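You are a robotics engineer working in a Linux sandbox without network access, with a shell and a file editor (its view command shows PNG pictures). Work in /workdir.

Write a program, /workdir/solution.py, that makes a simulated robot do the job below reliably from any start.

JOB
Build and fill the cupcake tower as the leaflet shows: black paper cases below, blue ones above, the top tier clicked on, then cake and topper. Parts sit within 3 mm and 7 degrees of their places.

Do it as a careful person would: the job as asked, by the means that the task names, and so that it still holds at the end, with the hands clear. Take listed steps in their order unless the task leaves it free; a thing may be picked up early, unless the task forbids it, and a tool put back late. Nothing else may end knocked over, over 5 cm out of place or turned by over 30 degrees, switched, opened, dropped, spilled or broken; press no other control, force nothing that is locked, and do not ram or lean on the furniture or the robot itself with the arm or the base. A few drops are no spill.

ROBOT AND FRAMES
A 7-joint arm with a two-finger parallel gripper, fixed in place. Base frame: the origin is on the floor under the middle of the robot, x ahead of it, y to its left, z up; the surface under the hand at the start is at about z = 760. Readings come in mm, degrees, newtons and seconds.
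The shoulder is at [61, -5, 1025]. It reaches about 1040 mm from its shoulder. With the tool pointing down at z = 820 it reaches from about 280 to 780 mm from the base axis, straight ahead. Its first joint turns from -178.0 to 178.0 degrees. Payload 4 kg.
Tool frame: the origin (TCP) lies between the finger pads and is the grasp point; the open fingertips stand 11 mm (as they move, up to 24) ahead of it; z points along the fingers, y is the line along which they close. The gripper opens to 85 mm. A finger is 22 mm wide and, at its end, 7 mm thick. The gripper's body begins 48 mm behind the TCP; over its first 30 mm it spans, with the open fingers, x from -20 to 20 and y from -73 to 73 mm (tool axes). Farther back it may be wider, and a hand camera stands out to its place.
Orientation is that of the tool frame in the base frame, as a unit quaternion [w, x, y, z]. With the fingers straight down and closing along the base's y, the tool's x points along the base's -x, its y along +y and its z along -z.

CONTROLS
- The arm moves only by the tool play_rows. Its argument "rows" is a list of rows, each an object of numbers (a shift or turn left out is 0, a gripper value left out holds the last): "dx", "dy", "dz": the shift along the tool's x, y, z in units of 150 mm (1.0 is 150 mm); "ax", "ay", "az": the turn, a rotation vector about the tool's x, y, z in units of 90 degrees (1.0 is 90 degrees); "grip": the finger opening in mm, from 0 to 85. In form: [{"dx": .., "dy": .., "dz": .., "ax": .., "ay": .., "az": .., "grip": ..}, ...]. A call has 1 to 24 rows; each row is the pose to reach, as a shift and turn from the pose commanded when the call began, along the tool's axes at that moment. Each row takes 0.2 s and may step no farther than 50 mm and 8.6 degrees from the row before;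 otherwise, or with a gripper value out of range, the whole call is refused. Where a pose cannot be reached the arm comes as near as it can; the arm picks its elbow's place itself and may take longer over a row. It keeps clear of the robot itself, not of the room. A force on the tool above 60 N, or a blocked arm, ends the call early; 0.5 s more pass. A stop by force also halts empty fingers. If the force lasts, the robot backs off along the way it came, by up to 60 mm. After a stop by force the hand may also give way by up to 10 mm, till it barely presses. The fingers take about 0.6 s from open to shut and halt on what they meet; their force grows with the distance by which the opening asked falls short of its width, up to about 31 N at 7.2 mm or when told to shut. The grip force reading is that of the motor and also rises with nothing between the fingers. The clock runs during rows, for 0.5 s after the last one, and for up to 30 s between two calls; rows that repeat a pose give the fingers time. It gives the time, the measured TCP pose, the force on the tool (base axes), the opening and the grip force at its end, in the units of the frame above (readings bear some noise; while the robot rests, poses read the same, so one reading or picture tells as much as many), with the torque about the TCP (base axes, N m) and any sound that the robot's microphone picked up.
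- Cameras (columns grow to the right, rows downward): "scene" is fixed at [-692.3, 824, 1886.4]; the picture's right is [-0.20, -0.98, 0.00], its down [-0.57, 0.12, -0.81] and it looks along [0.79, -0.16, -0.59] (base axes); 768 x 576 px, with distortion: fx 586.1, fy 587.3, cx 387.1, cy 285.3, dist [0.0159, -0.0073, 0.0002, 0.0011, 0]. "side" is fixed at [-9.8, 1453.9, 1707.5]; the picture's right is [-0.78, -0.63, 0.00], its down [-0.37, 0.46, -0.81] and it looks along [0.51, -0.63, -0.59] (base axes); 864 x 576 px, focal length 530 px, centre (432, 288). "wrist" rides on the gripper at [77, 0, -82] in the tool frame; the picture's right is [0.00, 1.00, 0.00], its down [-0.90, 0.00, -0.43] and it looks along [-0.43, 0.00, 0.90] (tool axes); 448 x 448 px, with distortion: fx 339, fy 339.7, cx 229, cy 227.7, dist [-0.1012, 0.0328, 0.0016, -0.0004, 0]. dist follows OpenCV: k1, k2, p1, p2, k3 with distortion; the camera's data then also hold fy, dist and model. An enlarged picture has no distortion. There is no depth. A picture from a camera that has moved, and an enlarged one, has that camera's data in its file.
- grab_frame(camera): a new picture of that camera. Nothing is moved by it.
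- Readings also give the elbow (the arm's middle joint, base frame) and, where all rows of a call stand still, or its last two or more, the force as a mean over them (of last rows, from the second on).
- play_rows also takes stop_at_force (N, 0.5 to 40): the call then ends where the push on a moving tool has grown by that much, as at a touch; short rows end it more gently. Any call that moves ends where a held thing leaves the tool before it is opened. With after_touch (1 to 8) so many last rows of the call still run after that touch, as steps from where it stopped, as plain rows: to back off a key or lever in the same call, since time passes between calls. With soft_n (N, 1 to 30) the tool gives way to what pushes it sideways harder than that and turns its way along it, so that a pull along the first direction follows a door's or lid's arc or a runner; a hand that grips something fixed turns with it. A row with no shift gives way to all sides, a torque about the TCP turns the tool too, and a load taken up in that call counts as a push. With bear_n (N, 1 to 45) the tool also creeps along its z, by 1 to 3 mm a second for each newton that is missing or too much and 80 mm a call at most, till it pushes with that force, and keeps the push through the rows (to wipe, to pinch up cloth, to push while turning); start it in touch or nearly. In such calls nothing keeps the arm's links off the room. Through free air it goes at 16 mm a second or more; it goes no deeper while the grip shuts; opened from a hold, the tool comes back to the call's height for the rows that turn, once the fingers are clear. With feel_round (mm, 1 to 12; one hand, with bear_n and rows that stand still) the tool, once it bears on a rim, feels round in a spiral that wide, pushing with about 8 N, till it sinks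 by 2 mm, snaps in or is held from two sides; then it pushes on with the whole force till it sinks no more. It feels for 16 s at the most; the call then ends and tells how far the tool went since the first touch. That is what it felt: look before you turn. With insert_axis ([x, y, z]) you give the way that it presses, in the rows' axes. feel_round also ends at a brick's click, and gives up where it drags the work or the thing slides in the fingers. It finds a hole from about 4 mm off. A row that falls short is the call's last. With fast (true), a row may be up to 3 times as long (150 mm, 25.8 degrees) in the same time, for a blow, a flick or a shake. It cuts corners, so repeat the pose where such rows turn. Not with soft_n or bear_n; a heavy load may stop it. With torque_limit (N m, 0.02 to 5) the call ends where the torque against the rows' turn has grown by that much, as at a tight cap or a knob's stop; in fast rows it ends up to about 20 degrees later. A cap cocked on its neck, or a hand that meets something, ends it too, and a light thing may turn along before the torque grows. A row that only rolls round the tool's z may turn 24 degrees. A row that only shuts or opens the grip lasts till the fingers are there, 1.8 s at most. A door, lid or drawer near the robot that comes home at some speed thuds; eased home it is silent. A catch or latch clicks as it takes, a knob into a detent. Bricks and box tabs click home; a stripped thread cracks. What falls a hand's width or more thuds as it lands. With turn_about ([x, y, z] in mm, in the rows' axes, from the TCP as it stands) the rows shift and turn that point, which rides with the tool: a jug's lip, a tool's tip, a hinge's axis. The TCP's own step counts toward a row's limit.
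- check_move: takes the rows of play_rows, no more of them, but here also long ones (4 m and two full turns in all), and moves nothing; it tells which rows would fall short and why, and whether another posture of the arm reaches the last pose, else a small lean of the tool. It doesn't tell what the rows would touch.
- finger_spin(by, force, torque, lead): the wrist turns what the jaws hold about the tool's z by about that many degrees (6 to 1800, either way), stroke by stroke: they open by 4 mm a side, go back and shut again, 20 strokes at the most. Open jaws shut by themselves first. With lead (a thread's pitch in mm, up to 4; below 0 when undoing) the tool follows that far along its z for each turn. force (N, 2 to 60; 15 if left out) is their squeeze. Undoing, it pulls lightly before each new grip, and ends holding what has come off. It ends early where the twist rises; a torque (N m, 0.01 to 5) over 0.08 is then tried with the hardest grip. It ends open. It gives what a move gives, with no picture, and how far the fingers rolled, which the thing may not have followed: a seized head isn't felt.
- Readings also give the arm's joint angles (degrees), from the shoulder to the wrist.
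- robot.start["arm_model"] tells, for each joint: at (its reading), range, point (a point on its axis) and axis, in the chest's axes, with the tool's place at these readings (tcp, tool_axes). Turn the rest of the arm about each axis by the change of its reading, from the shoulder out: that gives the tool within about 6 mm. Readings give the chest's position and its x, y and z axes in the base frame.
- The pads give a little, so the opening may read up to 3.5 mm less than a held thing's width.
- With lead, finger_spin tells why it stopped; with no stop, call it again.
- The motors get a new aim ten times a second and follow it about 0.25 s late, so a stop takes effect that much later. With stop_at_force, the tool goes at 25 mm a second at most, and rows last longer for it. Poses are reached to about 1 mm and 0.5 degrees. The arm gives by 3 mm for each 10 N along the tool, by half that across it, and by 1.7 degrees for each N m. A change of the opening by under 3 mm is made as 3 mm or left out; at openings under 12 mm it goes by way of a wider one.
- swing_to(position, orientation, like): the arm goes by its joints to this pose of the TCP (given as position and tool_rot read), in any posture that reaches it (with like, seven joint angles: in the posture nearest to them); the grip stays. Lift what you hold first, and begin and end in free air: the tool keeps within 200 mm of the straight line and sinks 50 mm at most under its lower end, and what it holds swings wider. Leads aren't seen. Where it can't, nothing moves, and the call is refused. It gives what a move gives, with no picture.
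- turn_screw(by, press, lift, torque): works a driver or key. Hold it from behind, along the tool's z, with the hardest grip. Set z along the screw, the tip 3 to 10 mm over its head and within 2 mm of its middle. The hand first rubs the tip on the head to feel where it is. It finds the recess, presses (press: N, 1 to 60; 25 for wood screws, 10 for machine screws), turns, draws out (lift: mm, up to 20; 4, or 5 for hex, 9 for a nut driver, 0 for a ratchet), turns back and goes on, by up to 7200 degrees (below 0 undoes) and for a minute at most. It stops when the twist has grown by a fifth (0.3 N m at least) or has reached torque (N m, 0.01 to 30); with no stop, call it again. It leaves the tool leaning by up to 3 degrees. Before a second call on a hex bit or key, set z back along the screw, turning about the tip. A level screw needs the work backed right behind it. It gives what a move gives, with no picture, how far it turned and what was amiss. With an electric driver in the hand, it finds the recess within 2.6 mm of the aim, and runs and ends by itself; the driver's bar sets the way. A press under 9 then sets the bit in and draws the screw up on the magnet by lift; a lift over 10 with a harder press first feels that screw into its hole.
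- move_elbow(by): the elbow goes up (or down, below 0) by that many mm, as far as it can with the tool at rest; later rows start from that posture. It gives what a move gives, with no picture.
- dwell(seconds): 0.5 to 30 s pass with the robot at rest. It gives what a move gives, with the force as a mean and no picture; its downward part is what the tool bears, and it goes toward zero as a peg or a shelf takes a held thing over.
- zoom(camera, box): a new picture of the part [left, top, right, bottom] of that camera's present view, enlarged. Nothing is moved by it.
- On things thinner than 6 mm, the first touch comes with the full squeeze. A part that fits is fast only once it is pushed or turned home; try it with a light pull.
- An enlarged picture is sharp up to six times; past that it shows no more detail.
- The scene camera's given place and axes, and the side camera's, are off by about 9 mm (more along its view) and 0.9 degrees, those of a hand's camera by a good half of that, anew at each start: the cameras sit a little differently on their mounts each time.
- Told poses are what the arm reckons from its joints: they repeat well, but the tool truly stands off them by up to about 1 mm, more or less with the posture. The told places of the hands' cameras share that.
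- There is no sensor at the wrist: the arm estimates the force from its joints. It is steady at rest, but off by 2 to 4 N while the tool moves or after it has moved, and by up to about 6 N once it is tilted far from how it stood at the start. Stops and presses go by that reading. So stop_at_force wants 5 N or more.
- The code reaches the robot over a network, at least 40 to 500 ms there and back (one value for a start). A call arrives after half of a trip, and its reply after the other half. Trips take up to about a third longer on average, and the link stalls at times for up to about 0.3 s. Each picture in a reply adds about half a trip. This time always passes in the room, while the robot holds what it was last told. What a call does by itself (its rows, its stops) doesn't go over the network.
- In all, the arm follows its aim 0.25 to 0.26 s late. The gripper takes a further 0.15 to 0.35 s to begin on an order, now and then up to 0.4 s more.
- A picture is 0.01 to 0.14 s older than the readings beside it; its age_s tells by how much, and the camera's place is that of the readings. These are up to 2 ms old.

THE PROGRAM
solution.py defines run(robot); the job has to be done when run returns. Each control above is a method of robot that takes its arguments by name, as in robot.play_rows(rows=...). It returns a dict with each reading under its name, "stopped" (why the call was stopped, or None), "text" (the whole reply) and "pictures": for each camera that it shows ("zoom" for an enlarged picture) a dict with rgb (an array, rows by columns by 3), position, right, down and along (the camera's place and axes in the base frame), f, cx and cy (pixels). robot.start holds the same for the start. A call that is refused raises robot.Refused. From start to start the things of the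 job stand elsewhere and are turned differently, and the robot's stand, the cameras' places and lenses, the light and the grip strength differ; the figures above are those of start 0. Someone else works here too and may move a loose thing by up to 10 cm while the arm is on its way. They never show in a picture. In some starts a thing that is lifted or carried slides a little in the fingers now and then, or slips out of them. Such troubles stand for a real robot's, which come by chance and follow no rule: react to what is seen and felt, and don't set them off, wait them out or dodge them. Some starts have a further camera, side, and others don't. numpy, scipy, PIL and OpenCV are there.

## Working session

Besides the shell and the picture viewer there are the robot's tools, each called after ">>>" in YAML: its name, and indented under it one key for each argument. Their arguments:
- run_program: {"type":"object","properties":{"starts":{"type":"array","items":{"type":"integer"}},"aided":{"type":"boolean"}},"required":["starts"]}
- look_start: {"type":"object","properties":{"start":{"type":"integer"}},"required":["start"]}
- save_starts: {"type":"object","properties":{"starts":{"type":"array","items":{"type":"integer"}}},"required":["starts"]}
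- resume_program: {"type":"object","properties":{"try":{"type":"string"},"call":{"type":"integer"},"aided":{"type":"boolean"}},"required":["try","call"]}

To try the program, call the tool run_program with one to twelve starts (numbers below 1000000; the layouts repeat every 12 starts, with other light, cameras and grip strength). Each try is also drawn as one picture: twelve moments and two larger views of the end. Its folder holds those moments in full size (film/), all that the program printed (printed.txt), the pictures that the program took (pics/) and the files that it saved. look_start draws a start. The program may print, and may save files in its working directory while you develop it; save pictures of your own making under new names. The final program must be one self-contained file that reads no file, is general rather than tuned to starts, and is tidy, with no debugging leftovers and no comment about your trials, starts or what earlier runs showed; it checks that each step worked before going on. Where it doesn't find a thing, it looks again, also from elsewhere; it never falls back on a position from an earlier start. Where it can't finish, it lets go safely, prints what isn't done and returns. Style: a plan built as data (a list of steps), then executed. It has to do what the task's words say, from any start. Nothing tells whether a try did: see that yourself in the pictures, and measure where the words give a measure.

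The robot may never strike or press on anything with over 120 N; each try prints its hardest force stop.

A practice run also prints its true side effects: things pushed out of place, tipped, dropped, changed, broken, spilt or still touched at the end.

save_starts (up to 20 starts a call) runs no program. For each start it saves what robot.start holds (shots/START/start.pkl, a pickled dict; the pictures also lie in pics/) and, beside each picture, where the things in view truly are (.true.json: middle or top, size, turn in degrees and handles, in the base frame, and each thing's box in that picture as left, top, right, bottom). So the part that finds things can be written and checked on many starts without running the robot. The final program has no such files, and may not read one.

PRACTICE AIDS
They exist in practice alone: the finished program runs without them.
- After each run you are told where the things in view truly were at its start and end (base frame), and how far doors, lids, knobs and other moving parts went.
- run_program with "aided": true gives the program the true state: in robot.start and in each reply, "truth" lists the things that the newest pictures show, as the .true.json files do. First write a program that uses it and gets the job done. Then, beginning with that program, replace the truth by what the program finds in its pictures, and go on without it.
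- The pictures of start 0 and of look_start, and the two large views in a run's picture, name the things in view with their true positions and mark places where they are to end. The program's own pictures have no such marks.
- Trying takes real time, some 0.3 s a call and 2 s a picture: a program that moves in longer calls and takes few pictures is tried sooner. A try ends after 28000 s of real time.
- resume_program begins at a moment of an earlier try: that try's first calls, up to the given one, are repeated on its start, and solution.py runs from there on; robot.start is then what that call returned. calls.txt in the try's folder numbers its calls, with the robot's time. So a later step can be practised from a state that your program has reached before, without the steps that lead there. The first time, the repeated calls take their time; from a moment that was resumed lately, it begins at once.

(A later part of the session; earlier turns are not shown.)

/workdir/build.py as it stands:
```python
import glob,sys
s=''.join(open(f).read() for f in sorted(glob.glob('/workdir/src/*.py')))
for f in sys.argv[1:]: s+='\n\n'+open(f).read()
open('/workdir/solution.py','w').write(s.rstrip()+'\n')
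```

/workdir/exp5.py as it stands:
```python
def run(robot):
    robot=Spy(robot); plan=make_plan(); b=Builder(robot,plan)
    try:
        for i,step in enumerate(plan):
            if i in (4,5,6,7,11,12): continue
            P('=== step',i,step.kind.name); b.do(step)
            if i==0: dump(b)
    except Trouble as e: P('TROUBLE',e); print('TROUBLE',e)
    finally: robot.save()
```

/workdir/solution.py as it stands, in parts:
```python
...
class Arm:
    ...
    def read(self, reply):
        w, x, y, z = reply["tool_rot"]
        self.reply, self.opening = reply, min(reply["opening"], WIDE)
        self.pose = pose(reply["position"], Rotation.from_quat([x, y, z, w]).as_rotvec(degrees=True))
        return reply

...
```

```bash
cd /workdir && cat src/g_arm.py src/h_eyes.py
```

```text
# ---------------------------------------------------------------- the hand, and room for it

DOWN = pose(turn=Y * 180)
LENS = np.array([[0, -.903, -.43, 77], [1, 0, 0, 0], [0, -.43, .903, -82], [0, 0, 0, 1]])
WIDE = 85.0


def tip_reach(opening):
    """How far the fingertips stand ahead of the TCP."""
    return np.sqrt(57.15 ** 2 - (opening / 2 - 5.6) ** 2) - 33.0


def finger_corners(opening):
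    """Corner points of the two fingers in the tool frame."""
    tip = tip_reach(opening)
    return [np.array([(x * half, side * (opening / 2 + y), tip + z) for x in (-1, 1)
                      for half, y, z in ((12, -1, 1), (12, 8.5, 1), (13, 17, -38), (13, -1, -42))]) for side in (-1, 1)]


def hand_balls(opening):
    """Balls (x, y, z, radius) that fill the fingers, the gripper, its camera and the wrist."""
    tip, half = tip_reach(opening), opening / 2
    finger = [(x, half + 4, tip - back, 4.3) for x in (-7.5, 0, 7.5) for back in (3.5, 11)]
    finger += [(x, half + 6, tip - back, 6.5) for x in (-5.5, 5.5) for back in (20, 31)]
    finger += [(0, half + 12, tip - 48, 16), (0, half + 13, tip - 68, 19), (0, half + 8, -80, 20), (0, 18, -72, 22),
               (62, 28, -140, 26)]
    body = [(0, 0, -108, 42), (86, 0, -98, 23), (60, 0, -118, 18), (-44, 0, -108, 29)]
    body += [(0, 0, -z, 48) for z in (150, 195, 240, 280, 315)]
    return np.array(body + [(x, side * y, z, r) for x, y, z, r in finger for side in (-1, 1)])


BOARD = 9.0                                         # thickness of the boards
LEAFLET_WIDTH, LEAFLET_HEIGHT, LEAFLET_LEAN = 420.0, 297.0, 28.0
BACKDROP = [(300, -40, 100), (0, 120, 260), (0, 300, 700)]      # decorations: from this far aside and back, this high
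CRUISE = 90.0                                       # no loose part stands this high
GRID = 5.0
STRIP = np.stack(np.meshgrid(np.arange(-680, 680, GRID), np.arange(-380, 0, GRID), 0, indexing="ij"), -1)[:, :, 0]


@dataclass
class Room:
    """What is known to stand about. The table's frame lies at the leaflet's foot: x to the right, y away."""
    level: float = 760.0
    table: np.ndarray = None
    cloth: np.ndarray = None        # over the strip before the leaflet: how far the bare cloth reaches all round
    things: list = field(default_factory=list)

    def clearance(self, poses, balls, ignore=()):
        """The least distance between the balls and anything else, for each pose of the tool."""
        poses = np.asarray(poses)
        p = np.einsum("nij,bj->nbi", poses[:, :3, :3], balls[:, :3]) + poses[:, None, :3, 3]
        gap = p[..., 2] - self.level
        if self.table is not None:
            x, y, z = np.moveaxis(apply(inv(self.table), p), -1, 0)
            lean = np.radians(LEAFLET_LEAN)
            gap = np.minimum(gap, outside(z * np.sin(lean) - y * np.cos(lean), np.abs(x) - LEAFLET_WIDTH / 2,
                                          z - LEAFLET_HEIGHT * np.cos(lean)))
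            for aside, back, height in BACKDROP:
                gap = np.minimum(gap, outside(aside - np.abs(x), back - y, z - height))
            if self.cloth is not None:
                cells = (np.stack([x, y]) - STRIP[0, 0, :2, None, None]) / GRID
                gap = np.minimum(gap, outside(map_coordinates(self.cloth, cells, order=1), z - BOARD))
        for thing in self.things:
            if thing not in ignore:
                gap = np.minimum(gap, thing.distance(p))
        return (gap - balls[:, 3]).min(axis=1)


def lean_and_yaw(T):
    """Splits a tool orientation into a yaw of the upright tool, and a lean about a level axis."""
    upright = aligned(T, -Z)
    return turn_of(T @ inv(upright)), bearing(-upright[:3, 0])


def tool(at, yaw, lean=(0, 0, 0)):
    """The tool pointing down with its camera looking toward the yaw, then leant."""
    return placed(pose(turn=lean) @ spin(yaw) @ DOWN, at)


def between(A, B, whole_turns=0, step=20.0):
    """Poses from A (left out) to B; turning and shifting go together."""
    (lean_a, yaw_a), (lean_b, yaw_b) = lean_and_yaw(A), lean_and_yaw(B)
    turn, shift = wrap(yaw_b - yaw_a) + 360 * whole_turns, B[:3, 3] - A[:3, 3]
    count = int(np.ceil(max(norm(shift) / step, (1.2 * abs(turn) + norm(lean_b - lean_a)) / 7.5, 1e-6)))
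    return [tool(A[:3, 3] + shift * s, yaw_a + turn * s, lean_a + (lean_b - lean_a) * s)
            for s in np.arange(1, count + 1) / count]


class Trouble(Exception):
    """A step has gone wrong; the scene has to be looked at again."""


class Arm:
    """Moves the tool, and knows what it can reach."""

    def __init__(self, robot, room):
        self.robot, self.room, self.load = robot, room, None
        model = robot.start["arm_model"]
        joints = np.array(model["point"])
        self.shoulder = np.array(robot.start["chest position"]) + [*joints[0, :2], joints[1, 2]]
        self.upper, self.fore = norm(joints[3] - joints[1]), norm(joints[5] - joints[3])
        self.hand = norm(np.array(model["tcp"]) - joints[5])
        self.read(robot.start)

    def read(self, reply):
        w, x, y, z = reply["tool_rot"]
        self.reply, self.opening = reply, min(reply["opening"], WIDE)
        self.pose = pose(reply["position"], Rotation.from_quat([x, y, z, w]).as_rotvec(degrees=True))
        return reply

    def posture(self, poses):
        """With the elbow up: the wrist's distance from the shoulder, and the last three joints' angles."""
        poses = np.asarray(poses)
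        wrist = poses[:, :3, 3] - self.hand * poses[:, :3, 2] - self.shoulder
        span = norm(wrist)
        corner = np.arccos(np.clip((self.fore ** 2 + span ** 2 - self.upper ** 2) / (2 * self.fore * span), -1, 1))
        forearm = Rotation.from_euler("ZY", np.c_[np.arctan2(wrist[:, 1], wrist[:, 0]), np.arccos(wrist[:, 2] / span) + corner])
        R = forearm.inv().as_matrix() @ poses[:, :3, :3]
        return (span, -np.degrees(np.arctan2(R[:, 1, 2], R[:, 0, 2])), np.degrees(np.arccos(np.clip(R[:, 2, 2], -1, 1))),
                -np.degrees(np.arctan2(-R[:, 2, 1], R[:, 2, 0])))

    def ease(self, poses, angles=None):
        """How far each pose is from the arm's limits (mm or degrees); below 0 it is out of reach."""
        span, twist, bend, roll = angles or self.posture(poses)
        return np.min([self.upper + self.fore - 3 - span, (span - 275) / 3, 150 - np.abs(twist), bend - 18, 114 - bend,
                       162 - np.abs(roll)], axis=0)

    def can_follow(self, poses):
        span, twist, bend, roll = self.posture([self.pose, *poses])
        roll = np.unwrap(roll, period=360)
        roll -= 360 * np.round((roll[0] - self.reply["joint angles"][6]) / 360)
        ease = self.ease(None, (span, np.unwrap(twist, period=360), bend, roll))
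        return ease.min() >= min(ease[0] - 3, -1.5)

    def carried(self):
        """The held part, if any, where it is now."""
        return [Thing(self.load.kind, self.pose @ self.load.pose)] if self.load else []

    def balls(self, opening=None):
        balls = hand_balls(self.opening if opening is None else opening)
        return balls if self.load is None else np.vstack([balls, np.pad(self.load.hull(), ((0, 0), (0, 1)))])

    def within_reach(self, T):
        """T, drawn in toward the shoulder as far as that is needed."""
        wrist = T[:3, 3] - self.hand * T[:3, 2] - self.shoulder
        most = np.sqrt(max((self.upper + self.fore - 12) ** 2 - wrist[2] ** 2, 1))
        return placed(T, T[:3, 3] - unit(wrist * [1, 1, 0]) * max(norm(wrist[:2]) - most, 0))

    def route(self, goal):
        """The lowest clear way to the goal that passes over all loose things, as legs of poses; None if there is none."""
        start, balls = self.pose, self.balls()
        margin = min(14, *(self.room.clearance([start, goal], balls) - 1))
        safe = [T[2, 3] + max(self.room.level + CRUISE - np.min(apply(T, balls[:, :3])[:, 2] - balls[:, 3]), 0)
                for T in (start, goal)]
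        direct = norm(start[:2, 3] - goal[:2, 3]) < 30 or safe == [start[2, 3], goal[2, 3]]
        for height in [None] * int(direct) + list(max(safe) + np.arange(0, 330, 25)):
            over = [] if height is None else [self.within_reach(raised(T, height - T[2, 3])) for T in (start, goal)]
            for upright, turns in itertools.product((False, True)[:1 + len(over) // 2], (0, 1, -1)):
                stops = [start, *over[:1], *(self.within_reach(aligned(T, -Z)) for T in over if upright), *over[1:], goal]
                legs = [between(A, B, turns * (i == len(stops) // 2 - 1), 20 if self.load else 32)
                        for i, (A, B) in enumerate(zip(stops, stops[1:]))]
                poses = [T for leg in legs for T in leg]
                if self.can_follow(poses) and self.room.clearance(poses, balls).min() >= margin:
                    return [leg for leg, A, B in zip(legs, stops, stops[1:]) if len(leg) > 1 or np.abs(A - B).max() > .01]
        return None

    def rows(self, poses, grip=None):
        rows = []
        for T in poses:
            step = inv(self.pose) @ T
            rows.append(dict(zip(("dx", "dy", "dz", "ax", "ay", "az"), np.r_[step[:3, 3] / 150, turn_of(step) / 90].tolist())))
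            if grip is not None:
                rows[-1]["grip"] = float(grip)
        return rows

    def play(self, poses, grip=None, **options):
        """Plays the poses; gives why that was stopped, or None."""
        for i in range(0, len(poses), 22):
            reply = self.read(self.robot.play_rows(rows=self.rows(poses[i:i + 22], grip), **options))
            if reply["stopped"]:
                return reply["stopped"]
            if norm(self.pose[:3, 3] - poses[i:i + 22][-1][:3, 3]) > 12 and "bear_n" not in options:
                return "fell short"
        return None

    def slide(self, goal, step=12.0, **options):
        """A straight move."""
        return self.play(between(self.pose, goal, step=step), **options)

    def settle(self, goal, tolerance=.7):
        """Goes to a near pose, and again while the arm misses it."""
        for _ in range(4):
            if norm(self.pose[:2, 3] - goal[:2, 3]) < tolerance and abs(self.pose[2, 3] - goal[2, 3]) < 1.3:
                break
            self.slide(goal)

    def travel(self, goal):
        legs = self.route(goal)
        if legs is None:
            raise Trouble("there is no clear way for the arm")
        for leg in legs:
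            if abs(self.reply["joint angles"][2]) > 35 and len(leg) > 5:
                self.read(self.robot.move_elbow(by=200))
            stopped = self.play(leg)
            if stopped:
                raise Trouble("the arm was stopped on its way: " + stopped)

    def grip(self, opening):
        self.play([self.pose] * 4, opening)


# ---------------------------------------------------------------- looking

def around(centre, radius, step=GRID):
    """Places on a level grid within the radius."""
    steps = np.arange(-radius, radius + 1, step)
    offsets = np.stack(np.meshgrid(steps, steps, 0), -1).reshape(-1, 3)
    return centre + offsets[norm(offsets) <= radius]


class Eyes:
    """Takes pictures, and keeps the room's things where the pictures show them."""

    def __init__(self, robot, arm, room):
        self.robot, self.arm, self.room = robot, arm, room
        self.mount, self.white = np.eye(4), None
        self.wrist = robot.start["pictures"]["wrist"]

    def picture(self, camera, box):
        return self.robot.zoom(camera=camera, box=[int(edge) for edge in box])["pictures"]["zoom"]

    def view(self, thing=None, margin=12.0):
        """What the hand's camera sees, enlarged round the thing."""
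        size = np.array(self.wrist["rgb"].shape[1::-1])
        box = (0, 0, *size)
        if thing is not None:
            p = apply(inv(self.arm.pose @ LENS @ self.mount), thing.middle)
            half = int(np.clip(self.wrist["f"] * (thing.kind.size + margin) / p[2], 40, size.min() / 2))
            centre = np.clip([self.wrist["cx"], self.wrist["cy"]] + self.wrist["f"] * p[:2] / p[2], half, size - half)
            box = (*(centre - half), *(centre + half))
        fingers = [apply(self.arm.pose, corners) for corners in finger_corners(self.arm.opening)]
        return View(self.picture("wrist", box), self.mount, fingers, self.white)

    def aim(self, target, turn, slant, distance):
        """Brings the camera to look at the target, so far off the vertical, and turned from looking away from the robot."""
        yaw = bearing(target - self.arm.shoulder) + turn
        upright = tool((0, 0, 0), yaw, heading(yaw - 90) * (slant - angle_between(LENS[:3, 2], Z)))
        camera = upright @ LENS
        for farther in (0, 60, 120):
            goal = self.arm.within_reach(placed(upright, target - (distance + farther) * camera[:3, 2] - camera[:3, 3]))
            if self.room.clearance([goal], self.arm.balls())[0] > 20 and self.arm.route(goal) is not None:
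                self.arm.travel(goal)
                return True
        return False

    def views_from(self, stations, thing=None):
        return [self.view(thing) for station in stations if self.aim(*station)]

    def places_to_try(self):
        """Where the fixed cameras show something like the bottom tier; then all round."""
        level = Z * self.room.level
        places = around(level + self.arm.shoulder * [1, 1, 0], 900, 10)
        places = places[(norm(places - level) > 250) & (places[:, 0] > -200)]
        for camera, picture in self.robot.start["pictures"].items():
            if camera != "wrist":
                views = [View(self.picture(camera, (0, 0, *picture["rgb"].shape[1::-1])))]
                yield from (T[:3, 3] for T in guesses(views, BOTTOM, places, True, 2))
        yield from (level + 600 * heading(angle) for angle in (45, 15, -15, -45, 75, -75))

    def find_table(self):
        """Finds the bottom tier and the leaflet; the tier also tells how the camera sits on the hand."""
        for place in self.places_to_try():
            for _ in range(2):
                first = self.views_from([(place + Z * 28, -70, 25, 420)])
                for T in guesses(first, BOTTOM, around(place, 220, 8), True, 1):
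                    self.white, place = first[0].white, T[:3, 3]
                    if refine(first, BOTTOM, T, [], (15, 15, 15, 1, 1, 8), (14, 8, 4, 2))[1] > .4:
                        tier = self.calibrate(T)
                        if tier is not None:
                            return tier
        raise Trouble("the bottom tier is not to be seen")

    def calibrate(self, T):
        target = T[:3, 3] + Z * 28
        views = self.views_from([(target, -90, 40, 340), (target, -140, 5, 330), (target, 180, 0, 330),
                                 (target, 140, 15, 330), (target, 90, 35, 340)])
        T, met, mount = fit(views, BOTTOM.lathes, T, T, [15, 15, 10, 0, 0, 8], (18, 10, 5, 2.5, 1.2), mount=self.mount)
        table, clear = leaflet_foot(views, T[:3, 3])
        if len(views) < 3 or met < .6 or clear < .4:
            return None
        self.mount, self.room.level, self.room.table = mount, T[2, 3], table
        turns = (0, 60, -60)
        return Thing(BOTTOM, T @ spin(turns[peg_scores(views, T @ pose(Z * 36), turns).argmax()]), seated=True)

    def survey(self, kinds):
        """Looks over the table for loose parts of these kinds, from more sides while some are missing."""
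        room, views = self.room, []
        room.things = [thing for thing in room.things if thing.seated]
        tiers = [thing for thing in room.things if thing.kind in (BOTTOM, MIDDLE)]
        places = np.vstack([apply(room.table, STRIP.reshape(-1, 3) + Z * z) for z in (0, BOARD)] +
                           [around(apply(tier.pose, Z * (top - 2)), radius) for tier in tiers
                            for radius, _, top in tier.kind.solids[:1]])
        targets = [apply(room.table, [x, -170, 20]) for x in (-440, -160, 160, 440)]
        for turn, slant in ((50, 33), (105, 20)):
            views += self.views_from([(target, turn, slant, 400) for target in targets] +
                                     [(target, -turn, slant, 400) for target in targets[::-1]])
            for view, tier in itertools.product(views, tiers):
                view.likeness[view.covered(tier.hull()), BACKGROUND] = 255
            found = find(views, kinds, places, room.things)
            if len(found) == len(kinds):
                break
        room.things += found
        self.map_cloth(views)

    def map_cloth(self, views):
        points = apply(self.room.table, STRIP + Z * BOARD / 2)
        for view in views:
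            for thing in self.room.things:
                view.open[view.covered(thing.hull(3))] = 0
        unseen = ~np.any([view.shows(view.project(points)) for view in views], axis=0)
        nearest = tuple(distance_transform_edt(unseen, return_distances=False, return_indices=True))
        self.room.cloth = GRID * (distance_transform_edt(np.pad(share(views, points, CLOTH)[nearest] > .5, 1))[1:-1, 1:-1] - .5)

    def measure(self, thing, views, slack, reaches=(6, 3, 1.5, 1)):
        """Fits a thing anew; tells whether it was there."""
        others = [other for other in self.room.things + self.arm.carried() if other is not thing]
        T, met = refine(views, thing.kind, thing.pose, others, slack, reaches)
        seen = met > .45 and rate(views, thing.kind, T, np.zeros((1, 3)), ring=False)[0] > .5
        DEBUG('measure', thing.kind.name, T, thing.pose, met, rate(views, thing.kind, T, np.zeros((1, 3)), ring=False)[0])
        if seen:
            thing.pose = T
        return seen

    def measure_load(self):
        """Sees how the held part sits in the fingers; tells whether it is still there."""
        arm = self.arm
        held = arm.carried()[0]
        views = [self.view(held, 18)]
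        frame = placed(arm.pose, apply(arm.pose, Z * 5))
        for slack, reaches in (([1.5, .4, 1.5, .7, 2.5, 0], (3, 1.5, 1)), ([5, .5, 6, 1, 12, 0], (12, 7, 4, 2, 1))):
            T, met, _ = fit(views, held.kind.lathes, held.pose, frame, slack, reaches)
            DEBUG('load', held.kind.name, inv(arm.pose) @ T, arm.load.pose, met, rate(views, held.kind, T, np.zeros((1, 3)), ring=False)[0])
            if met > .5:
                arm.load.pose = inv(arm.pose) @ T
                return views
        return None
```

```bash
cd /workdir && cat src/i_build.py
```

```text
# ---------------------------------------------------------------- the plan

@dataclass
class Joint:
    depth: float        # how far the part sinks in
    turns: int          # in how many turns about its axis the part is right; 0: in any
    lean: float         # how far the hand may lean from the part's axis
    keyed: bool = False
    click: bool = False


WELL = Joint(WELL_DEPTH, 0, 35)
SQUARE = Joint(PEG_HEIGHT, 4, 20, keyed=True)
SNAP = Joint(9, 0, 0, click=True)
DOWEL = Joint(20, 0, 35)
HOLE = Joint(20, 2, 90)
TABLE = Joint(0, 0, 90)


@dataclass(eq=False)
class Step:
    """Puts a part of a kind on the part of an earlier step, at a seat in that part's frame."""
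    kind: Kind
    on: "Step" = None
    seat: np.ndarray = None
    joint: Joint = None
    thing: Thing = None


def make_plan():
    """The leaflet's steps, in its order. The bottom tier stays where it stands."""
    bottom = Step(BOTTOM)
    red = Step(RED_PILLAR, bottom, Z * 36, SQUARE)
    lower = [Step(CHOCOLATE, bottom, well + Z * (28 - WELL_DEPTH), WELL) for well in BOTTOM_WELLS]
    middle = Step(MIDDLE, red, Z * 62, SQUARE)
    blue = Step(BLUE_PILLAR, middle, Z * 24, SQUARE)
    upper = [Step(VANILLA, middle, well + Z * (10 - WELL_DEPTH), WELL) for well in MIDDLE_WELLS]
    top = Step(TOP, blue, Z * 62, SNAP)
    cake = Step(CAKE, top, Z * 20, DOWEL)
    topper = Step(TOPPER, cake, Z * 24, HOLE)
    return [bottom, red, *lower, middle, blue, *upper, top, cake, topper]


# ---------------------------------------------------------------- handling

HOVER = 75.0
PITCHES = (0, 10, 18, 26, 35, 45, 55, 65, 78, 90)


def backed(T, distance):
    """The tool drawn back along its fingers."""
    return T @ pose(-Z * distance)


def turned(T, angle):
    """T turned about the vertical through its origin."""
    return placed(spin(angle) @ T, T[:3, 3])


def all_turns(seat, joint):
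    count = joint.turns or 24
    return [seat @ spin(360 * k / count) for k in range(count)]


def grasps(thing, most_lean):
    """The ways to take a thing: (hold, lean, the tool's pose in the thing's frame)."""
    up = thing.pose[2, :3]
    for hold in thing.kind.holds:
        for side in hold.sides or bearing(up) * (tilt_of(thing.pose) > 4) + np.arange(0, 360, 15):
            for pitch in sorted({sign * p for p in PITCHES if p <= most_lean for sign in (1, -1)}):
                for dip in {hold.dip, min(hold.dip, 6 if pitch else 99)}:
                    grasp = pose(Z * hold.height, Z * side) @ pose(turn=Y * pitch) @ backed(DOWN, tip_reach(hold.width) - dip)
                    if (up @ grasp[:3, :3])[2] < -.5:
                        yield hold, abs(pitch) + 8 * (dip < hold.dip), grasp


class Builder:
    """Carries out the steps of a plan."""

    def __init__(self, robot, plan):
        self.robot, self.plan, self.room = robot, plan, Room()
        self.arm = Arm(robot, self.room)
        self.eyes = Eyes(robot, self.arm, self.room)
        self.hold = None

    def loose(self, kind):
        return [thing for thing in self.room.things if thing.kind is kind and not thing.seated]

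    def survey(self):
        self.eyes.survey([step.kind for step in self.plan if step.thing is None])

    def seat_of(self, step):
        """Where the step's part goes. Round parts pass on the turn of the bottom tier."""
        base = step.on.thing
        at = apply(aligned(base.pose, Z) if tilt_of(base.pose) > 3 else base.pose, step.seat)
        if step.joint.keyed:
            return placed(aligned(base.pose, Z), at)
        return placed(self.plan[0].thing.pose, at)

    def merit(self, poses, opening, ignore=(), back=HOVER):
        """How well the open hand can come to each pose and go again; minus infinity where it can't."""
        poses, merit = np.asarray(poses), np.full(len(poses), -np.inf)
        ease = np.minimum(self.arm.ease(poses), self.arm.ease(backed(poses, back)))
        able = ease > 0
        if able.any():
            balls = hand_balls(opening)
            gap = np.min([self.room.clearance(backed(poses[able], d), balls, ignore) for d in (0, 22, 45)], axis=0)
            merit[able] = np.where(gap > .8, 1.5 * np.minimum(gap, 9) + .4 * np.minimum(ease[able], 22), -np.inf)
        return merit

    def choose_grasp(self, thing, seats, most_lean):
        """The best way to take the thing that also lets it be put on one of the seats: (merit, hold, grasp)."""
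        ways = list(grasps(thing, most_lean))
        rated = []
        for hold in thing.kind.holds:
            own = [way for way in ways if way[0] is hold]
            if own:
                poses = thing.pose @ np.array([grasp for *_, grasp in own])
                turn = [abs(wrap(lean_and_yaw(T)[1] - lean_and_yaw(self.arm.pose)[1])) for T in poses]
                merit = self.merit(poses, hold.width + 20, [thing] * (thing.kind is TOPPER))
                rated += [(m - .35 * lean - .01 * t, hold, grasp) for m, t, (_, lean, grasp) in zip(merit, turn, own) if m > -np.inf]
        best = (-np.inf, None, None)
        for merit, hold, grasp in sorted(rated, key=lambda entry: -entry[0])[:40]:
            total = merit + self.merit(np.array(seats) @ grasp, hold.width + 12, [thing]).max()
            if total > best[0]:
                best = (total, hold, grasp)
        return best

    def pick(self, thing, seats, most_lean):
        """Looks at the thing from close by, and takes it."""
        arm, kind = self.arm, thing.kind
        for _ in range(4):
            _, self.hold, grasp = self.choose_grasp(thing, seats, most_lean)
            if grasp is None:
                raise Trouble(f"the {kind.name} can't be reached")
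            hover = backed(thing.pose @ grasp, HOVER)
            arm.travel(hover)
            arm.grip(min(self.hold.width + 20, WIDE))
            self.locate(thing)
            change = inv(hover) @ backed(thing.pose @ grasp, HOVER)
            if norm(change[:3, 3]) < 9 and self.merit([thing.pose @ grasp], arm.opening, [thing])[0] > -np.inf:
                break
        else:
            raise Trouble(f"the {kind.name} doesn't keep its place")
        goal = thing.pose @ grasp
        arm.slide(backed(goal, 45))
        if arm.slide(goal, stop_at_force=8) and norm(arm.pose[:3, 3] - goal[:3, 3]) > 3:
            arm.slide(backed(goal, HOVER))
            raise Trouble(f"the fingers met something on their way to the {kind.name}")
        arm.settle(goal)
        arm.grip(self.hold.squeeze)
        held = inv(arm.pose) @ thing.pose
        arm.load = Thing(kind, pose(-Y * apply(held, Z * self.hold.height)[1]) @ held)
        self.room.things.remove(thing)
        self.check_grip()
        stopped = arm.slide(raised(arm.pose, 28), step=7)
        if stopped:
            raise Trouble(f"the {kind.name} didn't come up: {stopped}")

    def check_grip(self):
        arm, hold = self.arm, self.hold
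        if arm.reply["grip_force"] < .6 if hold.squeeze else abs(arm.opening - hold.width) > 6.5:
            raise Trouble(f"the {arm.load.kind.name} isn't in the fingers")

    def locate(self, thing):
        """Measures a loose thing from where the hand hovers."""
        upright = tilt_of(thing.pose) < 10 and thing.kind is not TOPPER
        if upright:
            height = thing.pose[2, 3] - self.room.level
            support = min((0, BOARD), key=lambda level: abs(height - level)) if height < BOARD + 5 else height
            thing.pose = raised(aligned(thing.pose, Z), support - height)
        slack = (4, 4, .7, 1, 1, 5) if upright else (4, 4, 2, 4, 4, 5)
        views = [self.eyes.view(thing)]
        if not self.eyes.measure(thing, views, slack):
            raise Trouble(f"the {thing.kind.name} is no longer where it was")

    def hover_over(self, seats, joint):
        """Carries the held part over the best of the seats; gives that seat."""
        arm = self.arm
        for _ in range(3):
            goals = np.array(seats) @ inv(arm.load.pose)
            turn = np.array([abs(wrap(lean_and_yaw(T)[1] - lean_and_yaw(arm.pose)[1])) for T in goals])
            merit = self.merit(goals, self.hold.width + 12) - .01 * turn
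            best = next((i for i in np.argsort(-merit)[:8] if merit[i] > -np.inf and
                         arm.route(raised(goals[i], joint.depth + 25)) is not None), None)
            if best is None:
                raise Trouble(f"the {arm.load.kind.name} can't be brought to its place")
            before = arm.load.pose
            arm.travel(raised(goals[best], joint.depth + 25))
            self.check_grip()
            TAG[0] = 'load'
            views = self.eyes.measure_load()
            if views is None:
                raise Trouble(f"the {arm.load.kind.name} can't be made out in the fingers")
            if norm(turn_of(inv(before) @ arm.load.pose)) < 5:
                break
        if arm.load.kind is RED_PILLAR:
            yaws = np.arange(0, 90, 1.5)
            scores = peg_scores(views, arm.pose @ arm.load.pose @ pose(Z * 62.2), yaws)
            yaw = wrap(yaws[gaussian_filter1d(scores, 2, mode="wrap").argmax()], 90)
            P('peg yaw', yaw)
            arm.load.pose = arm.load.pose @ spin(yaw)
        return seats[best]

    def release(self, pose_now):
        """Lets go of the held part and draws back; gives it as a thing in the room."""
        arm = self.arm
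        thing, start = Thing(arm.load.kind, pose_now), arm.pose
        arm.grip(min(self.hold.width + 12, WIDE))
        arm.load = None
        self.room.things.append(thing)
        arm.slide(backed(start, HOVER))
        return thing

    def insert(self, seat, joint):
        """Lowers the held part into its joint; gives how far it stays short of home."""
        arm = self.arm
        goal = seat @ inv(arm.load.pose)
        arm.slide(raised(goal, joint.depth + 3))
        arm.settle(raised(goal, joint.depth + 3))
        arm.slide(raised(goal, -1), stop_at_force=6)

        def short():
            return (arm.pose @ arm.load.pose)[2, 3] - seat[2, 3]

        P('short', short())
        down = (arm.pose[:3, :3].T @ -Z).tolist()
        if joint.keyed and short() > 3:
            way = np.sign(arm.ease([turned(goal, 80)]) - arm.ease([turned(goal, -80)]) + 1e-3)[0]
            for _ in range(13):
                centre = pose((arm.pose @ arm.load.pose)[:3, 3])
                twists = (0, 0, 0) if short() < joint.depth - 3 else (2, 4, 6, 8, 8)
                arm.play([centre @ spin(way * a) @ inv(centre) @ arm.pose for a in twists], bear_n=5, insert_axis=down)
                P('twist', short(), arm.reply['ft_torque'])
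                if short() < 1.5:
                    break
        if joint.click:
            for force in (12, 20, 30):
                arm.play([arm.pose] * 6, bear_n=force)
                P('press', force, short())
                if "click" in arm.reply["text"]:
                    break
        return short()

    def do(self, step):
        if step.on is None:
            step.thing = self.eyes.find_table()
            self.room.things = [step.thing]
            TAG[0] = 'survey'
            self.survey()
            return
        seats = all_turns(self.seat_of(step), step.joint)
        if not self.loose(step.kind):
            raise Trouble(f"no {step.kind.name} is to be seen")
        thing = min(self.loose(step.kind), key=lambda thing: norm(thing.middle - seats[0][:3, 3]))
        TAG[0] = 'hover'
        self.pick(thing, seats, step.joint.lean)
        seat = self.hover_over(seats, step.joint)
        TAG[0] = 'base'
        views = [self.eyes.view()]
        gauge = step.on.thing if step.on.kind not in (RED_PILLAR, BLUE_PILLAR) else step.on.on.thing
        self.eyes.measure(Thing(gauge.kind, gauge.pose) if 0 else gauge, views, (2, 2, .5, .3, .3, 2), (3, 1.5, 1))
        seat = min(all_turns(self.seat_of(step), step.joint), key=lambda T: norm(turn_of(inv(T) @ self.arm.pose @ self.arm.load.pose)))
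        self.insert(seat, step.joint)
        thing = self.release(self.arm.pose @ self.arm.load.pose)
        TAG[0] = 'after'
        thing.pose = seat
        self.eyes.measure(thing, [self.eyes.view(thing)], (2, 2, 2, 2, 2, 4), (4, 2, 1))
        thing.seated, step.thing = True, thing
```

```bash
cd /workdir && python3 build.py dev.py exp5.py && python3 -c "import ast;ast.parse(open('solution.py').read())" && cat off.py fake.py lg.py
```

```text
import glob,os
exec(''.join(open(f).read() for f in sorted(glob.glob('/workdir/src/*.py'))))
import pickle,sys,time
from lg import mont
NAMES={'bottom tier':BOTTOM,'middle tier':MIDDLE,'mini chocolate cupcake':CHOCOLATE,'mini vanilla cupcake':VANILLA,'red banded pillar':RED_PILLAR,'blue banded pillar':BLUE_PILLAR,'little iced cake':CAKE,'life ring topper':TOPPER}
def tool_of(l):
    w,x,y,z=l['state']['tool_rot']; return pose(l['state']['position'],Rotation.from_quat([x,y,z,w]).as_rotvec(degrees=True))
def view_of(l,mount=np.eye(4)):
    return View(l['pic'],mount,[apply(tool_of(l),c) for c in finger_corners(l['state']['opening'])])
def truth_of(L):
    T={}
    for l in L:
        for t in l['truth'] or []: T[(t['name'],tuple(np.round(np.array(t['centre'])/20)))]=t
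    return list(T.values())
def draw(view,things,m=None):
    m=view.rgb.copy() if m is None else m
    for t in things:
        for p in outline(view,t.kind.lathes,t.pose,spacing=2)[1]: m[int(p[1]+.5),int(p[0]+.5)]=(0,255,0)
    return m
def load(d,tags=('survey',)):
    d=glob.glob(f'/workdir/runs/008_start{d}')[0] if isinstance(d,int) else d
    L=pickle.load(open(d+'/log.pkl','rb')); S=pickle.load(open(d+'/state.pkl','rb'))
    V=[view_of(l,S['mount']) for l in L if l['tag'] in tags]
    for v in V: v.white=S['white']
    return V,S,truth_of(L)
ALL=[MIDDLE,TOP,CAKE,RED_PILLAR,BLUE_PILLAR,TOPPER]+[CHOCOLATE]*6+[VANILLA]*4
KINDS={k.name:k for k in ALL+[BOTTOM]}
def report(found,TT):
    o=[]
    for f in found:
        m=f.middle; k=f.kind; t=min(TT,key=lambda t:norm(m[:2]-t['centre'][:2])); d=norm(m[:2]-t['centre'][:2])
        if k is TOP: o.append('top z%.1f t%d'%(f.pose[2,3],tilt_of(f.pose)))
        elif NAMES[t['name']] is not k or d>4 or abs(tilt_of(f.pose)-t['tilt'])>7 or t['tilt']>5: o.append('%s=%s d%d t%d/%d'%(k.name[-10:],t['name'][:8],d,tilt_of(f.pose),t['tilt']))
    return o,[k.name for k in Counter(ALL)-Counter(f.kind for f in found)]
# offline planning test: a robot that follows rows exactly, eyes that always agree
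from off import *
import off
exec(open('/workdir/dev.py').read(),vars(off)); off.P=lambda *a:None
class Fake:
    def __init__(s,start): s.start=start; s.n=0; s.rows=0; s.state=dict(start); s.arm=None
    def play_rows(s,rows,**kw):
        s.n+=1; s.rows+=len(rows); r=rows[-1]; a=s.arm
        Ts=[a.pose@pose(np.array([r['dx'],r['dy'],r['dz']])*150,np.array([r['ax'],r['ay'],r['az']])*90) for r in rows]
        for A,B in zip([a.pose]+Ts,Ts): assert norm(A[:3,3]-B[:3,3])<50 and norm(turn_of(inv(A)@B))<8.6,(norm(turn_of(inv(A)@B)))
        sp,tw,be,ro=a.posture([a.pose]+Ts); ro=np.unwrap(ro,period=360); ro-=360*np.round((ro[0]-s.state['joint angles'][6])/360)
        x,y,z,w=Rotation.from_matrix(Ts[-1][:3,:3]).as_quat(); o=r.get('grip',s.state['opening'])
        if 'grip' in r and s.b.hold and o<s.b.hold.width: o=s.b.hold.width
        s.state=dict(position=Ts[-1][:3,3].tolist(),tool_rot=[w,x,y,z],opening=o,grip_force=5,stopped=None,text='click',**{'joint angles':[0,0,0,0,tw[-1],be[-1],ro[-1]]}); return s.state
    def __getattr__(s,k): return lambda **kw:s.state
def setup(st):
    S=pickle.load(open(f'runs/008_start{st}/found.pkl','rb')); start=pickle.load(open(f'shots/{st%12}/start.pkl','rb'))
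    f=Fake(start); plan=make_plan(); b=Builder(f,plan); f.arm=b.arm; f.b=b
    b.room.table,b.room.cloth,b.room.level=S['table'],S['cloth'],S['table'][2,3]
    b.room.things=[Thing(KINDS[n],T) for n,T in S['things']]; plan[0].thing=b.room.things[0]; plan[0].thing.seated=True
    b.eyes.view=lambda *a,**k:None; b.eyes.measure=lambda *a,**k:True; b.eyes.measure_load=lambda *a:[]
    return f,plan,b
if __name__=='__main__':
  for st in map(int,sys.argv[1:]):
    f,plan,b=setup(st); t0=time.time(); o=[]
    cg=b.choose_grasp; last=[0]
    def spy(*a):
        r=cg(*a); last[0]='-' if r[2] is None else '%d/%d'%(180-tilt_of(r[2]),r[0]); return r
    b.choose_grasp=spy
    for step in plan[1:]:
        try: b.do(step); o.append(last[0])
        except Trouble as e:
            o.append(str(e)); b.arm.load=None; t=Thing(step.kind,b.seat_of(step),True); step.thing=t; b.room.things.append(t)
            for l in b.loose(step.kind):
                if tilt_of(l.pose)>15: b.room.things.remove(l); break
    print(st,f.n,f.rows,'%.0fs'%(time.time()-t0),' '.join(o),flush=True)
import pickle,sys,cv2,numpy as np
def mont(ims,n,w,out,labels=None):
    o=[]
    for i,m in enumerate(ims):
        s=w/max(m.shape[:2]); m=cv2.resize(m,None,fx=s,fy=s,interpolation=cv2.INTER_CUBIC if s>1 else cv2.INTER_AREA)
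        if labels: cv2.putText(m,str(labels[i]),(4,16),0,.5,(0,255,0),1)
        o.append(m)
    H=max(m.shape[0] for m in o)
    o=[cv2.copyMakeBorder(m,0,H-m.shape[0],0,w-m.shape[1],0) for m in o]
    while len(o)%n: o.append(o[0]*0)
    cv2.imwrite(out,np.vstack([np.hstack(o[i:i+n]) for i in range(0,len(o),n)])[:,:,::-1])
if __name__=='__main__':
    L=pickle.load(open(sys.argv[1],'rb')); tags=sys.argv[5:]
    S=[(i,l) for i,l in enumerate(L) if l['tag'] in tags]
    mont([np.ascontiguousarray(l['pic']['rgb']) for i,l in S],int(sys.argv[3]),int(sys.argv[4]),sys.argv[2],[f"{i} {l['tag']}" for i,l in S])
```

>>> run_program:
  starts: [24]
  aided: true

```text
start 24: the program ran to its end; ended at 191 s after 77 calls; force stops 0; side effects: none; picture: runs/010_start24/film.png
truly, at the start (base frame, mm): bottom tier middle [424.0, 473.0, 784.0], turned -43.0 degrees; mini chocolate cupcake middle [163.0, 811.0, 793.0], turned -79.0 degrees; mini chocolate cupcake middle [272.0, 705.0, 793.0], turned -42.0 degrees; mini chocolate cupcake middle [119.0, 661.0, 793.0], turned -17.0 degrees; mini chocolate cupcake middle [297.0, 603.0, 793.0], turned 36.0 degrees; mini chocolate cupcake middle [26.0, 704.0, 793.0], turned 47.0 degrees; mini chocolate cupcake middle [166.0, 596.0, 793.0], turned -34.0 degrees; mini vanilla cupcake middle [217.0, 758.0, 793.0], turned -67.0 degrees; mini vanilla cupcake middle [110.0, 756.0, 793.0], turned -30.0 degrees; mini vanilla cupcake middle [219.0, 650.0, 793.0], turned -63.0 degrees; mini vanilla cupcake middle [196.0, 523.0, 793.0], turned 65.0 degrees; red banded pillar middle [537.0, 206.0, 806.0], turned 37.0 degrees; blue banded pillar middle [409.0, 278.0, 795.0], turned 32.0 degrees; middle tier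 middle [605.0, 307.0, 787.0], turned -46.0 degrees; little iced cake middle [583.0, 139.0, 791.0], turned 9.0 degrees; life ring topper middle [654.0, 94.0, 804.0], turned -46.0 degrees
truly, at the end (base frame, mm): bottom tier middle [424.0, 473.0, 784.0], turned -43.0 degrees; mini chocolate cupcake middle [163.0, 811.0, 793.0], turned -79.0 degrees; mini chocolate cupcake middle [272.0, 705.0, 793.0], turned -42.0 degrees; mini chocolate cupcake middle [119.0, 661.0, 793.0], turned -17.0 degrees; mini chocolate cupcake middle [480.0, 420.0, 807.0], turned 39.0 degrees; mini chocolate cupcake middle [26.0, 704.0, 793.0], turned 47.0 degrees; mini chocolate cupcake middle [166.0, 596.0, 793.0], turned -34.0 degrees; mini vanilla cupcake middle [217.0, 758.0, 793.0], turned -67.0 degrees; mini vanilla cupcake middle [110.0, 756.0, 793.0], turned -30.0 degrees; mini vanilla cupcake middle [219.0, 650.0, 793.0], turned -63.0 degrees; mini vanilla cupcake middle [196.0, 523.0, 793.0], turned 65.0 degrees; red banded pillar middle [424.0, 472.0, 833.0], turned 48.0 degrees; blue banded pillar middle [409.0, 278.0, 795.0], turned 32.0 degrees; middle tier middle [605.0, 307.0, 787.0], turned -46.0 degrees; little iced cake middle [583.0, 139.0, 791.0], turned 9.0 degrees; life ring topper middle [654.0, 94.0, 804.0], turned -46.0 degrees
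TROUBLE the cupcake in a black case is no longer where it was
```

```bash
cd /workdir/runs/010_start24 && cut -c1-260 log.txt | sed -n '/=== step 1/,$p'; cd /workdir; python3 lg.py runs/010_start24/log.pkl /tmp/m.png 4 380 hover load base after
```

```text
=== step 1 red banded pillar
  #32 play 22   101.5 [221.1, 472.8, 987.1] j [65, 26, -12, 84, 9, 66, 5] F [-1.5, 0.3, 0.3] o 85.1 0.1  
  #33 play 22   107.6 [446.5, 283.4, 931.1] j [50, 29, 22, 92, -12, 60, -75] F [-0.5, 0.1, 1.1] o 85.1 0.1  
  #34 play 9   110.4 [537.0, 206.0, 908.1] j [44, 38, 36, 84, -24, 65, -109] F [-0.3, -0.4, 0.9] o 85.1 0.2  
  #35 play 4 g=52.0  112.5 [536.6, 205.8, 907.8] j [45, 38, 36, 84, -24, 65, -109] F [-1.0, -0.5, 1.2] o 51.8 0.1  ['mean force: [-0.86, -0.52, 1.32]']
  #36 pic 15 hover [143, 113, 331, 301]
measure anded pillar [537.1 206.1 769.4] y0.0 t0.1 d [-0.2  0.3  0.1] [-0.  -0.1 -0. ] met 1.00 rate 1.01
  #37 play 3   115.7 [538.1, 206.8, 878.1] j [44, 40, 35, 86, -25, 61, -108] F [0.4, -0.4, 0.3] o 51.8 0.1  
  #38 play 4  {'stop_at_force': 8} 118.5 [536.3, 205.4, 832.6] j [43, 44, 33, 89, -28, 55, -106] F [0.6, -0.7, 0.5] o 51.8 0.1  
  #39 play 1   119.6 [537.1, 206.2, 832.5] j [43, 44, 33, 89, -28, 55, -106] F [0.1, -0.3, -0.3] o 51.8 0.0  
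  #40 play 4 g=0.0  121.8 [537.2, 206.0, 833.2] j [43, 44, 33, 89, -27, 55, -106] F [-0.1, -0.4, 0.2] o 31.4 33.2  ['mean force: [-0.02, -0.33, 0.07]']
  #41 play 4   123.5 [537.1, 205.8, 861.1] j [43, 42, 34, 88, -26, 58, -107] F [-1.1, -0.2, 1.1] o 31.4 32.9  
  #42 play 3   125.2 [537.3, 205.8, 913.4] j [44, 38, 36, 84, -23, 66, -109] F [1.6, 0.0, 1.4] o 31.4 32.8  
  #43 move 0  {'by': 200} 127.2 [537.5, 205.9, 913.9] j [31, 35, 13, 83, -8, 63, -121] F [0.6, 0.4, 1.9] o 31.4 33.2  ['out of reach, approached as far as the arm can: row 1']
  #44 play 15   131.2 [424.2, 472.8, 913.1] j [52, 45, 0, 63, 0, 72, -110] F [0.7, -0.9, 0.7] o 31.4 32.6  
  #45 play 1   132.5 [424.4, 472.1, 897.2] j [52, 46, 0, 65, 0, 69, -109] F [-0.1, 0.6, 1.4] o 31.4 33.2  
  #46 pic 16 load [78, 120, 406, 448]
load anded pillar [-0.2  0.5 63.6] y-104.7 t179.7 d [ 0.   0.4 -0.2] [-0.2  0.3 -0. ] met 0.78 rate 0.91
peg yaw 37.5
  #47 pic 17 base [0, 0, 448, 448]
measure bottom tier [423.9 472.6 760.4] y-42.4 t0.1 d [-0.3  0.2  0.2] [ 0.  -0.1  0. ] met 0.78 rate 0.71
  #48 play 7   136.8 [424.0, 472.4, 874.7] j [57, 47, 9, 68, -7, 66, -142] F [0.6, -1.1, 0.7] o 31.4 32.9  
  #49 play 2  {'stop_at_force': 6} 138.3 [424.6, 472.4, 859.9] j [57, 48, 9, 68, -7, 64, -142] F [1.3, 0.0, 1.6] o 31.4 32.8  
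short -0.11433292505284953
  #50 play 4 g=44.0  140.5 [424.6, 472.4, 859.9] j [57, 48, 9, 68, -7, 64, -142] F [1.3, 0.0, 1.4] o 43.5 0.1  ['mean force: [1.33, 0.0, 1.37]']
  #51 play 7   142.9 [424.1, 472.2, 934.7] j [57, 44, 10, 62, -7, 75, -142] F [0.0, 0.5, 0.3] o 43.5 0.1  
  #52 pic 18 after [144, 114, 332, 302]
measure anded pillar [424.1 472.8 796.2] y47.6 t0.3 d [ 0.3  0.1 -0.2] [ 0.3 -0.1 -0. ] met 1.00 rate 0.95
=== step 2 cupcake in a black case
  #53 play 6   146.6 [297.7, 602.0, 880.1] j [68, 54, 1, 52, -2, 73, -127] F [-0.6, -1.3, 1.3] o 43.5 0.0  
  #54 play 4 g=65.0  148.9 [298.0, 601.7, 880.5] j [68, 53, 1, 52, -2, 73, -127] F [-0.1, -0.9, 1.7] o 65.6 0.1  ['mean force: [-0.17, -1.11, 1.58]']
  #55 pic 19 hover [144, 126, 332, 314]
measure a black case [296.6 603.2 769.2] y0.0 t0.7 d [-0.6 -0.3  0. ] [0.5 0.4 0. ] met 0.99 rate 0.52
  #56 play 3   151.3 [296.9, 602.4, 849.9] j [69, 56, 1, 53, -2, 71, -128] F [-0.4, -1.0, 1.4] o 65.6 0.0  
  #57 play 4  {'stop_at_force': 8} 154.1 [296.9, 602.2, 804.8] j [69, 59, 1, 56, -2, 65, -127] F [-0.2, -0.1, 1.3] o 65.6 0.1  
  #58 play 4 g=36.0  156.3 [297.0, 602.3, 805.7] j [69, 58, 1, 56, -2, 65, -127] F [-0.2, -0.5, 3.5] o 37.8 3.6  ['mean force: [-0.15, -0.49, 2.6]']
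  #59 play 4   158.1 [297.2, 602.5, 833.1] j [69, 57, 2, 54, -2, 69, -127] F [-0.6, -1.1, 1.1] o 37.8 3.8  
  #60 play 6   160.4 [297.3, 602.2, 936.8] j [69, 52, 2, 44, -2, 83, -127] F [0.0, -0.9, -0.6] o 37.8 3.9  
  #61 play 13   164.0 [480.5, 421.0, 935.8] j [45, 44, 0, 62, -1, 75, -102] F [0.8, -0.6, 1.1] o 37.8 3.7  
  #62 play 5   165.9 [480.3, 420.6, 849.2] j [45, 49, 1, 69, 0, 63, -102] F [-0.4, -0.8, 0.6] o 37.8 3.8  
  #63 pic 20 load [70, 100, 418, 448]
load a black case [-2.1 -0.1 36.3] y-59.7 t179.2 d [-1.6 -0.1 -0.2] [ 0.  -0.8  0. ] met 0.51 rate 0.65
  #64 pic 21 base [0, 0, 448, 448]
measure bottom tier [423.5 472.6 760.5] y-42.4 t0.1 d [-0.3  0.   0.1] [-0.  -0.  -0.1] met 0.72 rate 0.69
  #65 play 2   169.1 [480.2, 419.0, 828.8] j [46, 50, 1, 70, 0, 60, -102] F [-0.1, -0.8, -0.2] o 37.8 3.6  
  #66 play 1   170.3 [480.7, 420.9, 827.2] j [46, 50, 1, 70, 0, 60, -102] F [0.2, -1.2, -0.3] o 37.8 3.6  
  #67 play 1   171.4 [480.3, 419.5, 828.4] j [46, 50, 1, 70, 0, 60, -102] F [0.5, -0.8, 0.4] o 37.8 3.9  
  #68 play 1  {'stop_at_force': 6} 172.9 [480.6, 419.7, 819.6] j [46, 50, 2, 71, 0, 59, -103] F [-0.2, -0.7, 2.9] o 37.8 4.3  
short -0.3464976694183406
  #69 play 4 g=57.0  175.1 [480.6, 419.8, 818.7] j [46, 51, 2, 71, 0, 58, -103] F [-0.7, -0.8, 2.4] o 57.0 0.0  ['mean force: [-0.61, -0.79, 2.51]']
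  #70 play 7   177.5 [479.0, 420.7, 895.2] j [46, 46, 2, 66, 0, 68, -102] F [-0.9, -1.1, 2.4] o 57.0 0.1  
  #71 pic 22 after [144, 130, 330, 316]
measure a black case [480.2 420.  783.1] y2.6 t0.6 d [ 0.6 -1.3 -0.5] [ 0.1 -0.5  0. ] met 0.53 rate 0.55
=== step 3 cupcake in a black case
  #72 play 1   179.8 [479.4, 420.9, 920.3] j [47, 44, 2, 64, 0, 72, -102] F [-0.5, 0.1, 0.5] o 57.0 0.0  
  #73 play 22   185.1 [278.6, 677.9, 919.0] j [64, 58, -25, 41, 21, 74, -11] F [0.8, -1.6, 2.1] o 57.0 0.0  
  #74 play 1   186.3 [269.9, 689.2, 920.1] j [65, 58, -26, 39, 22, 75, -6] F [-0.2, 0.3, 1.4] o 57.0 0.1  
  #75 play 2   187.6 [269.4, 689.8, 878.9] j [64, 60, -25, 44, 22, 68, -7] F [0.6, -0.9, 1.3] o 57.0 0.1  
  #76 play 4 g=65.0  189.8 [269.0, 689.8, 879.2] j [64, 60, -25, 44, 22, 68, -7] F [0.6, -0.8, 1.2] o 64.6 0.1  ['mean force: [0.61, -0.87, 1.17]']
  #77 pic 23 hover [144, 127, 332, 315]
measure a black case [271.2 703.6 769.1] y-0.0 t0.1 d [-0.3 -1.6 -0.1] [-0.1  0.  -0. ] met 1.00 rate 0.21
TROUBLE the cupcake in a black case is no longer where it was
```

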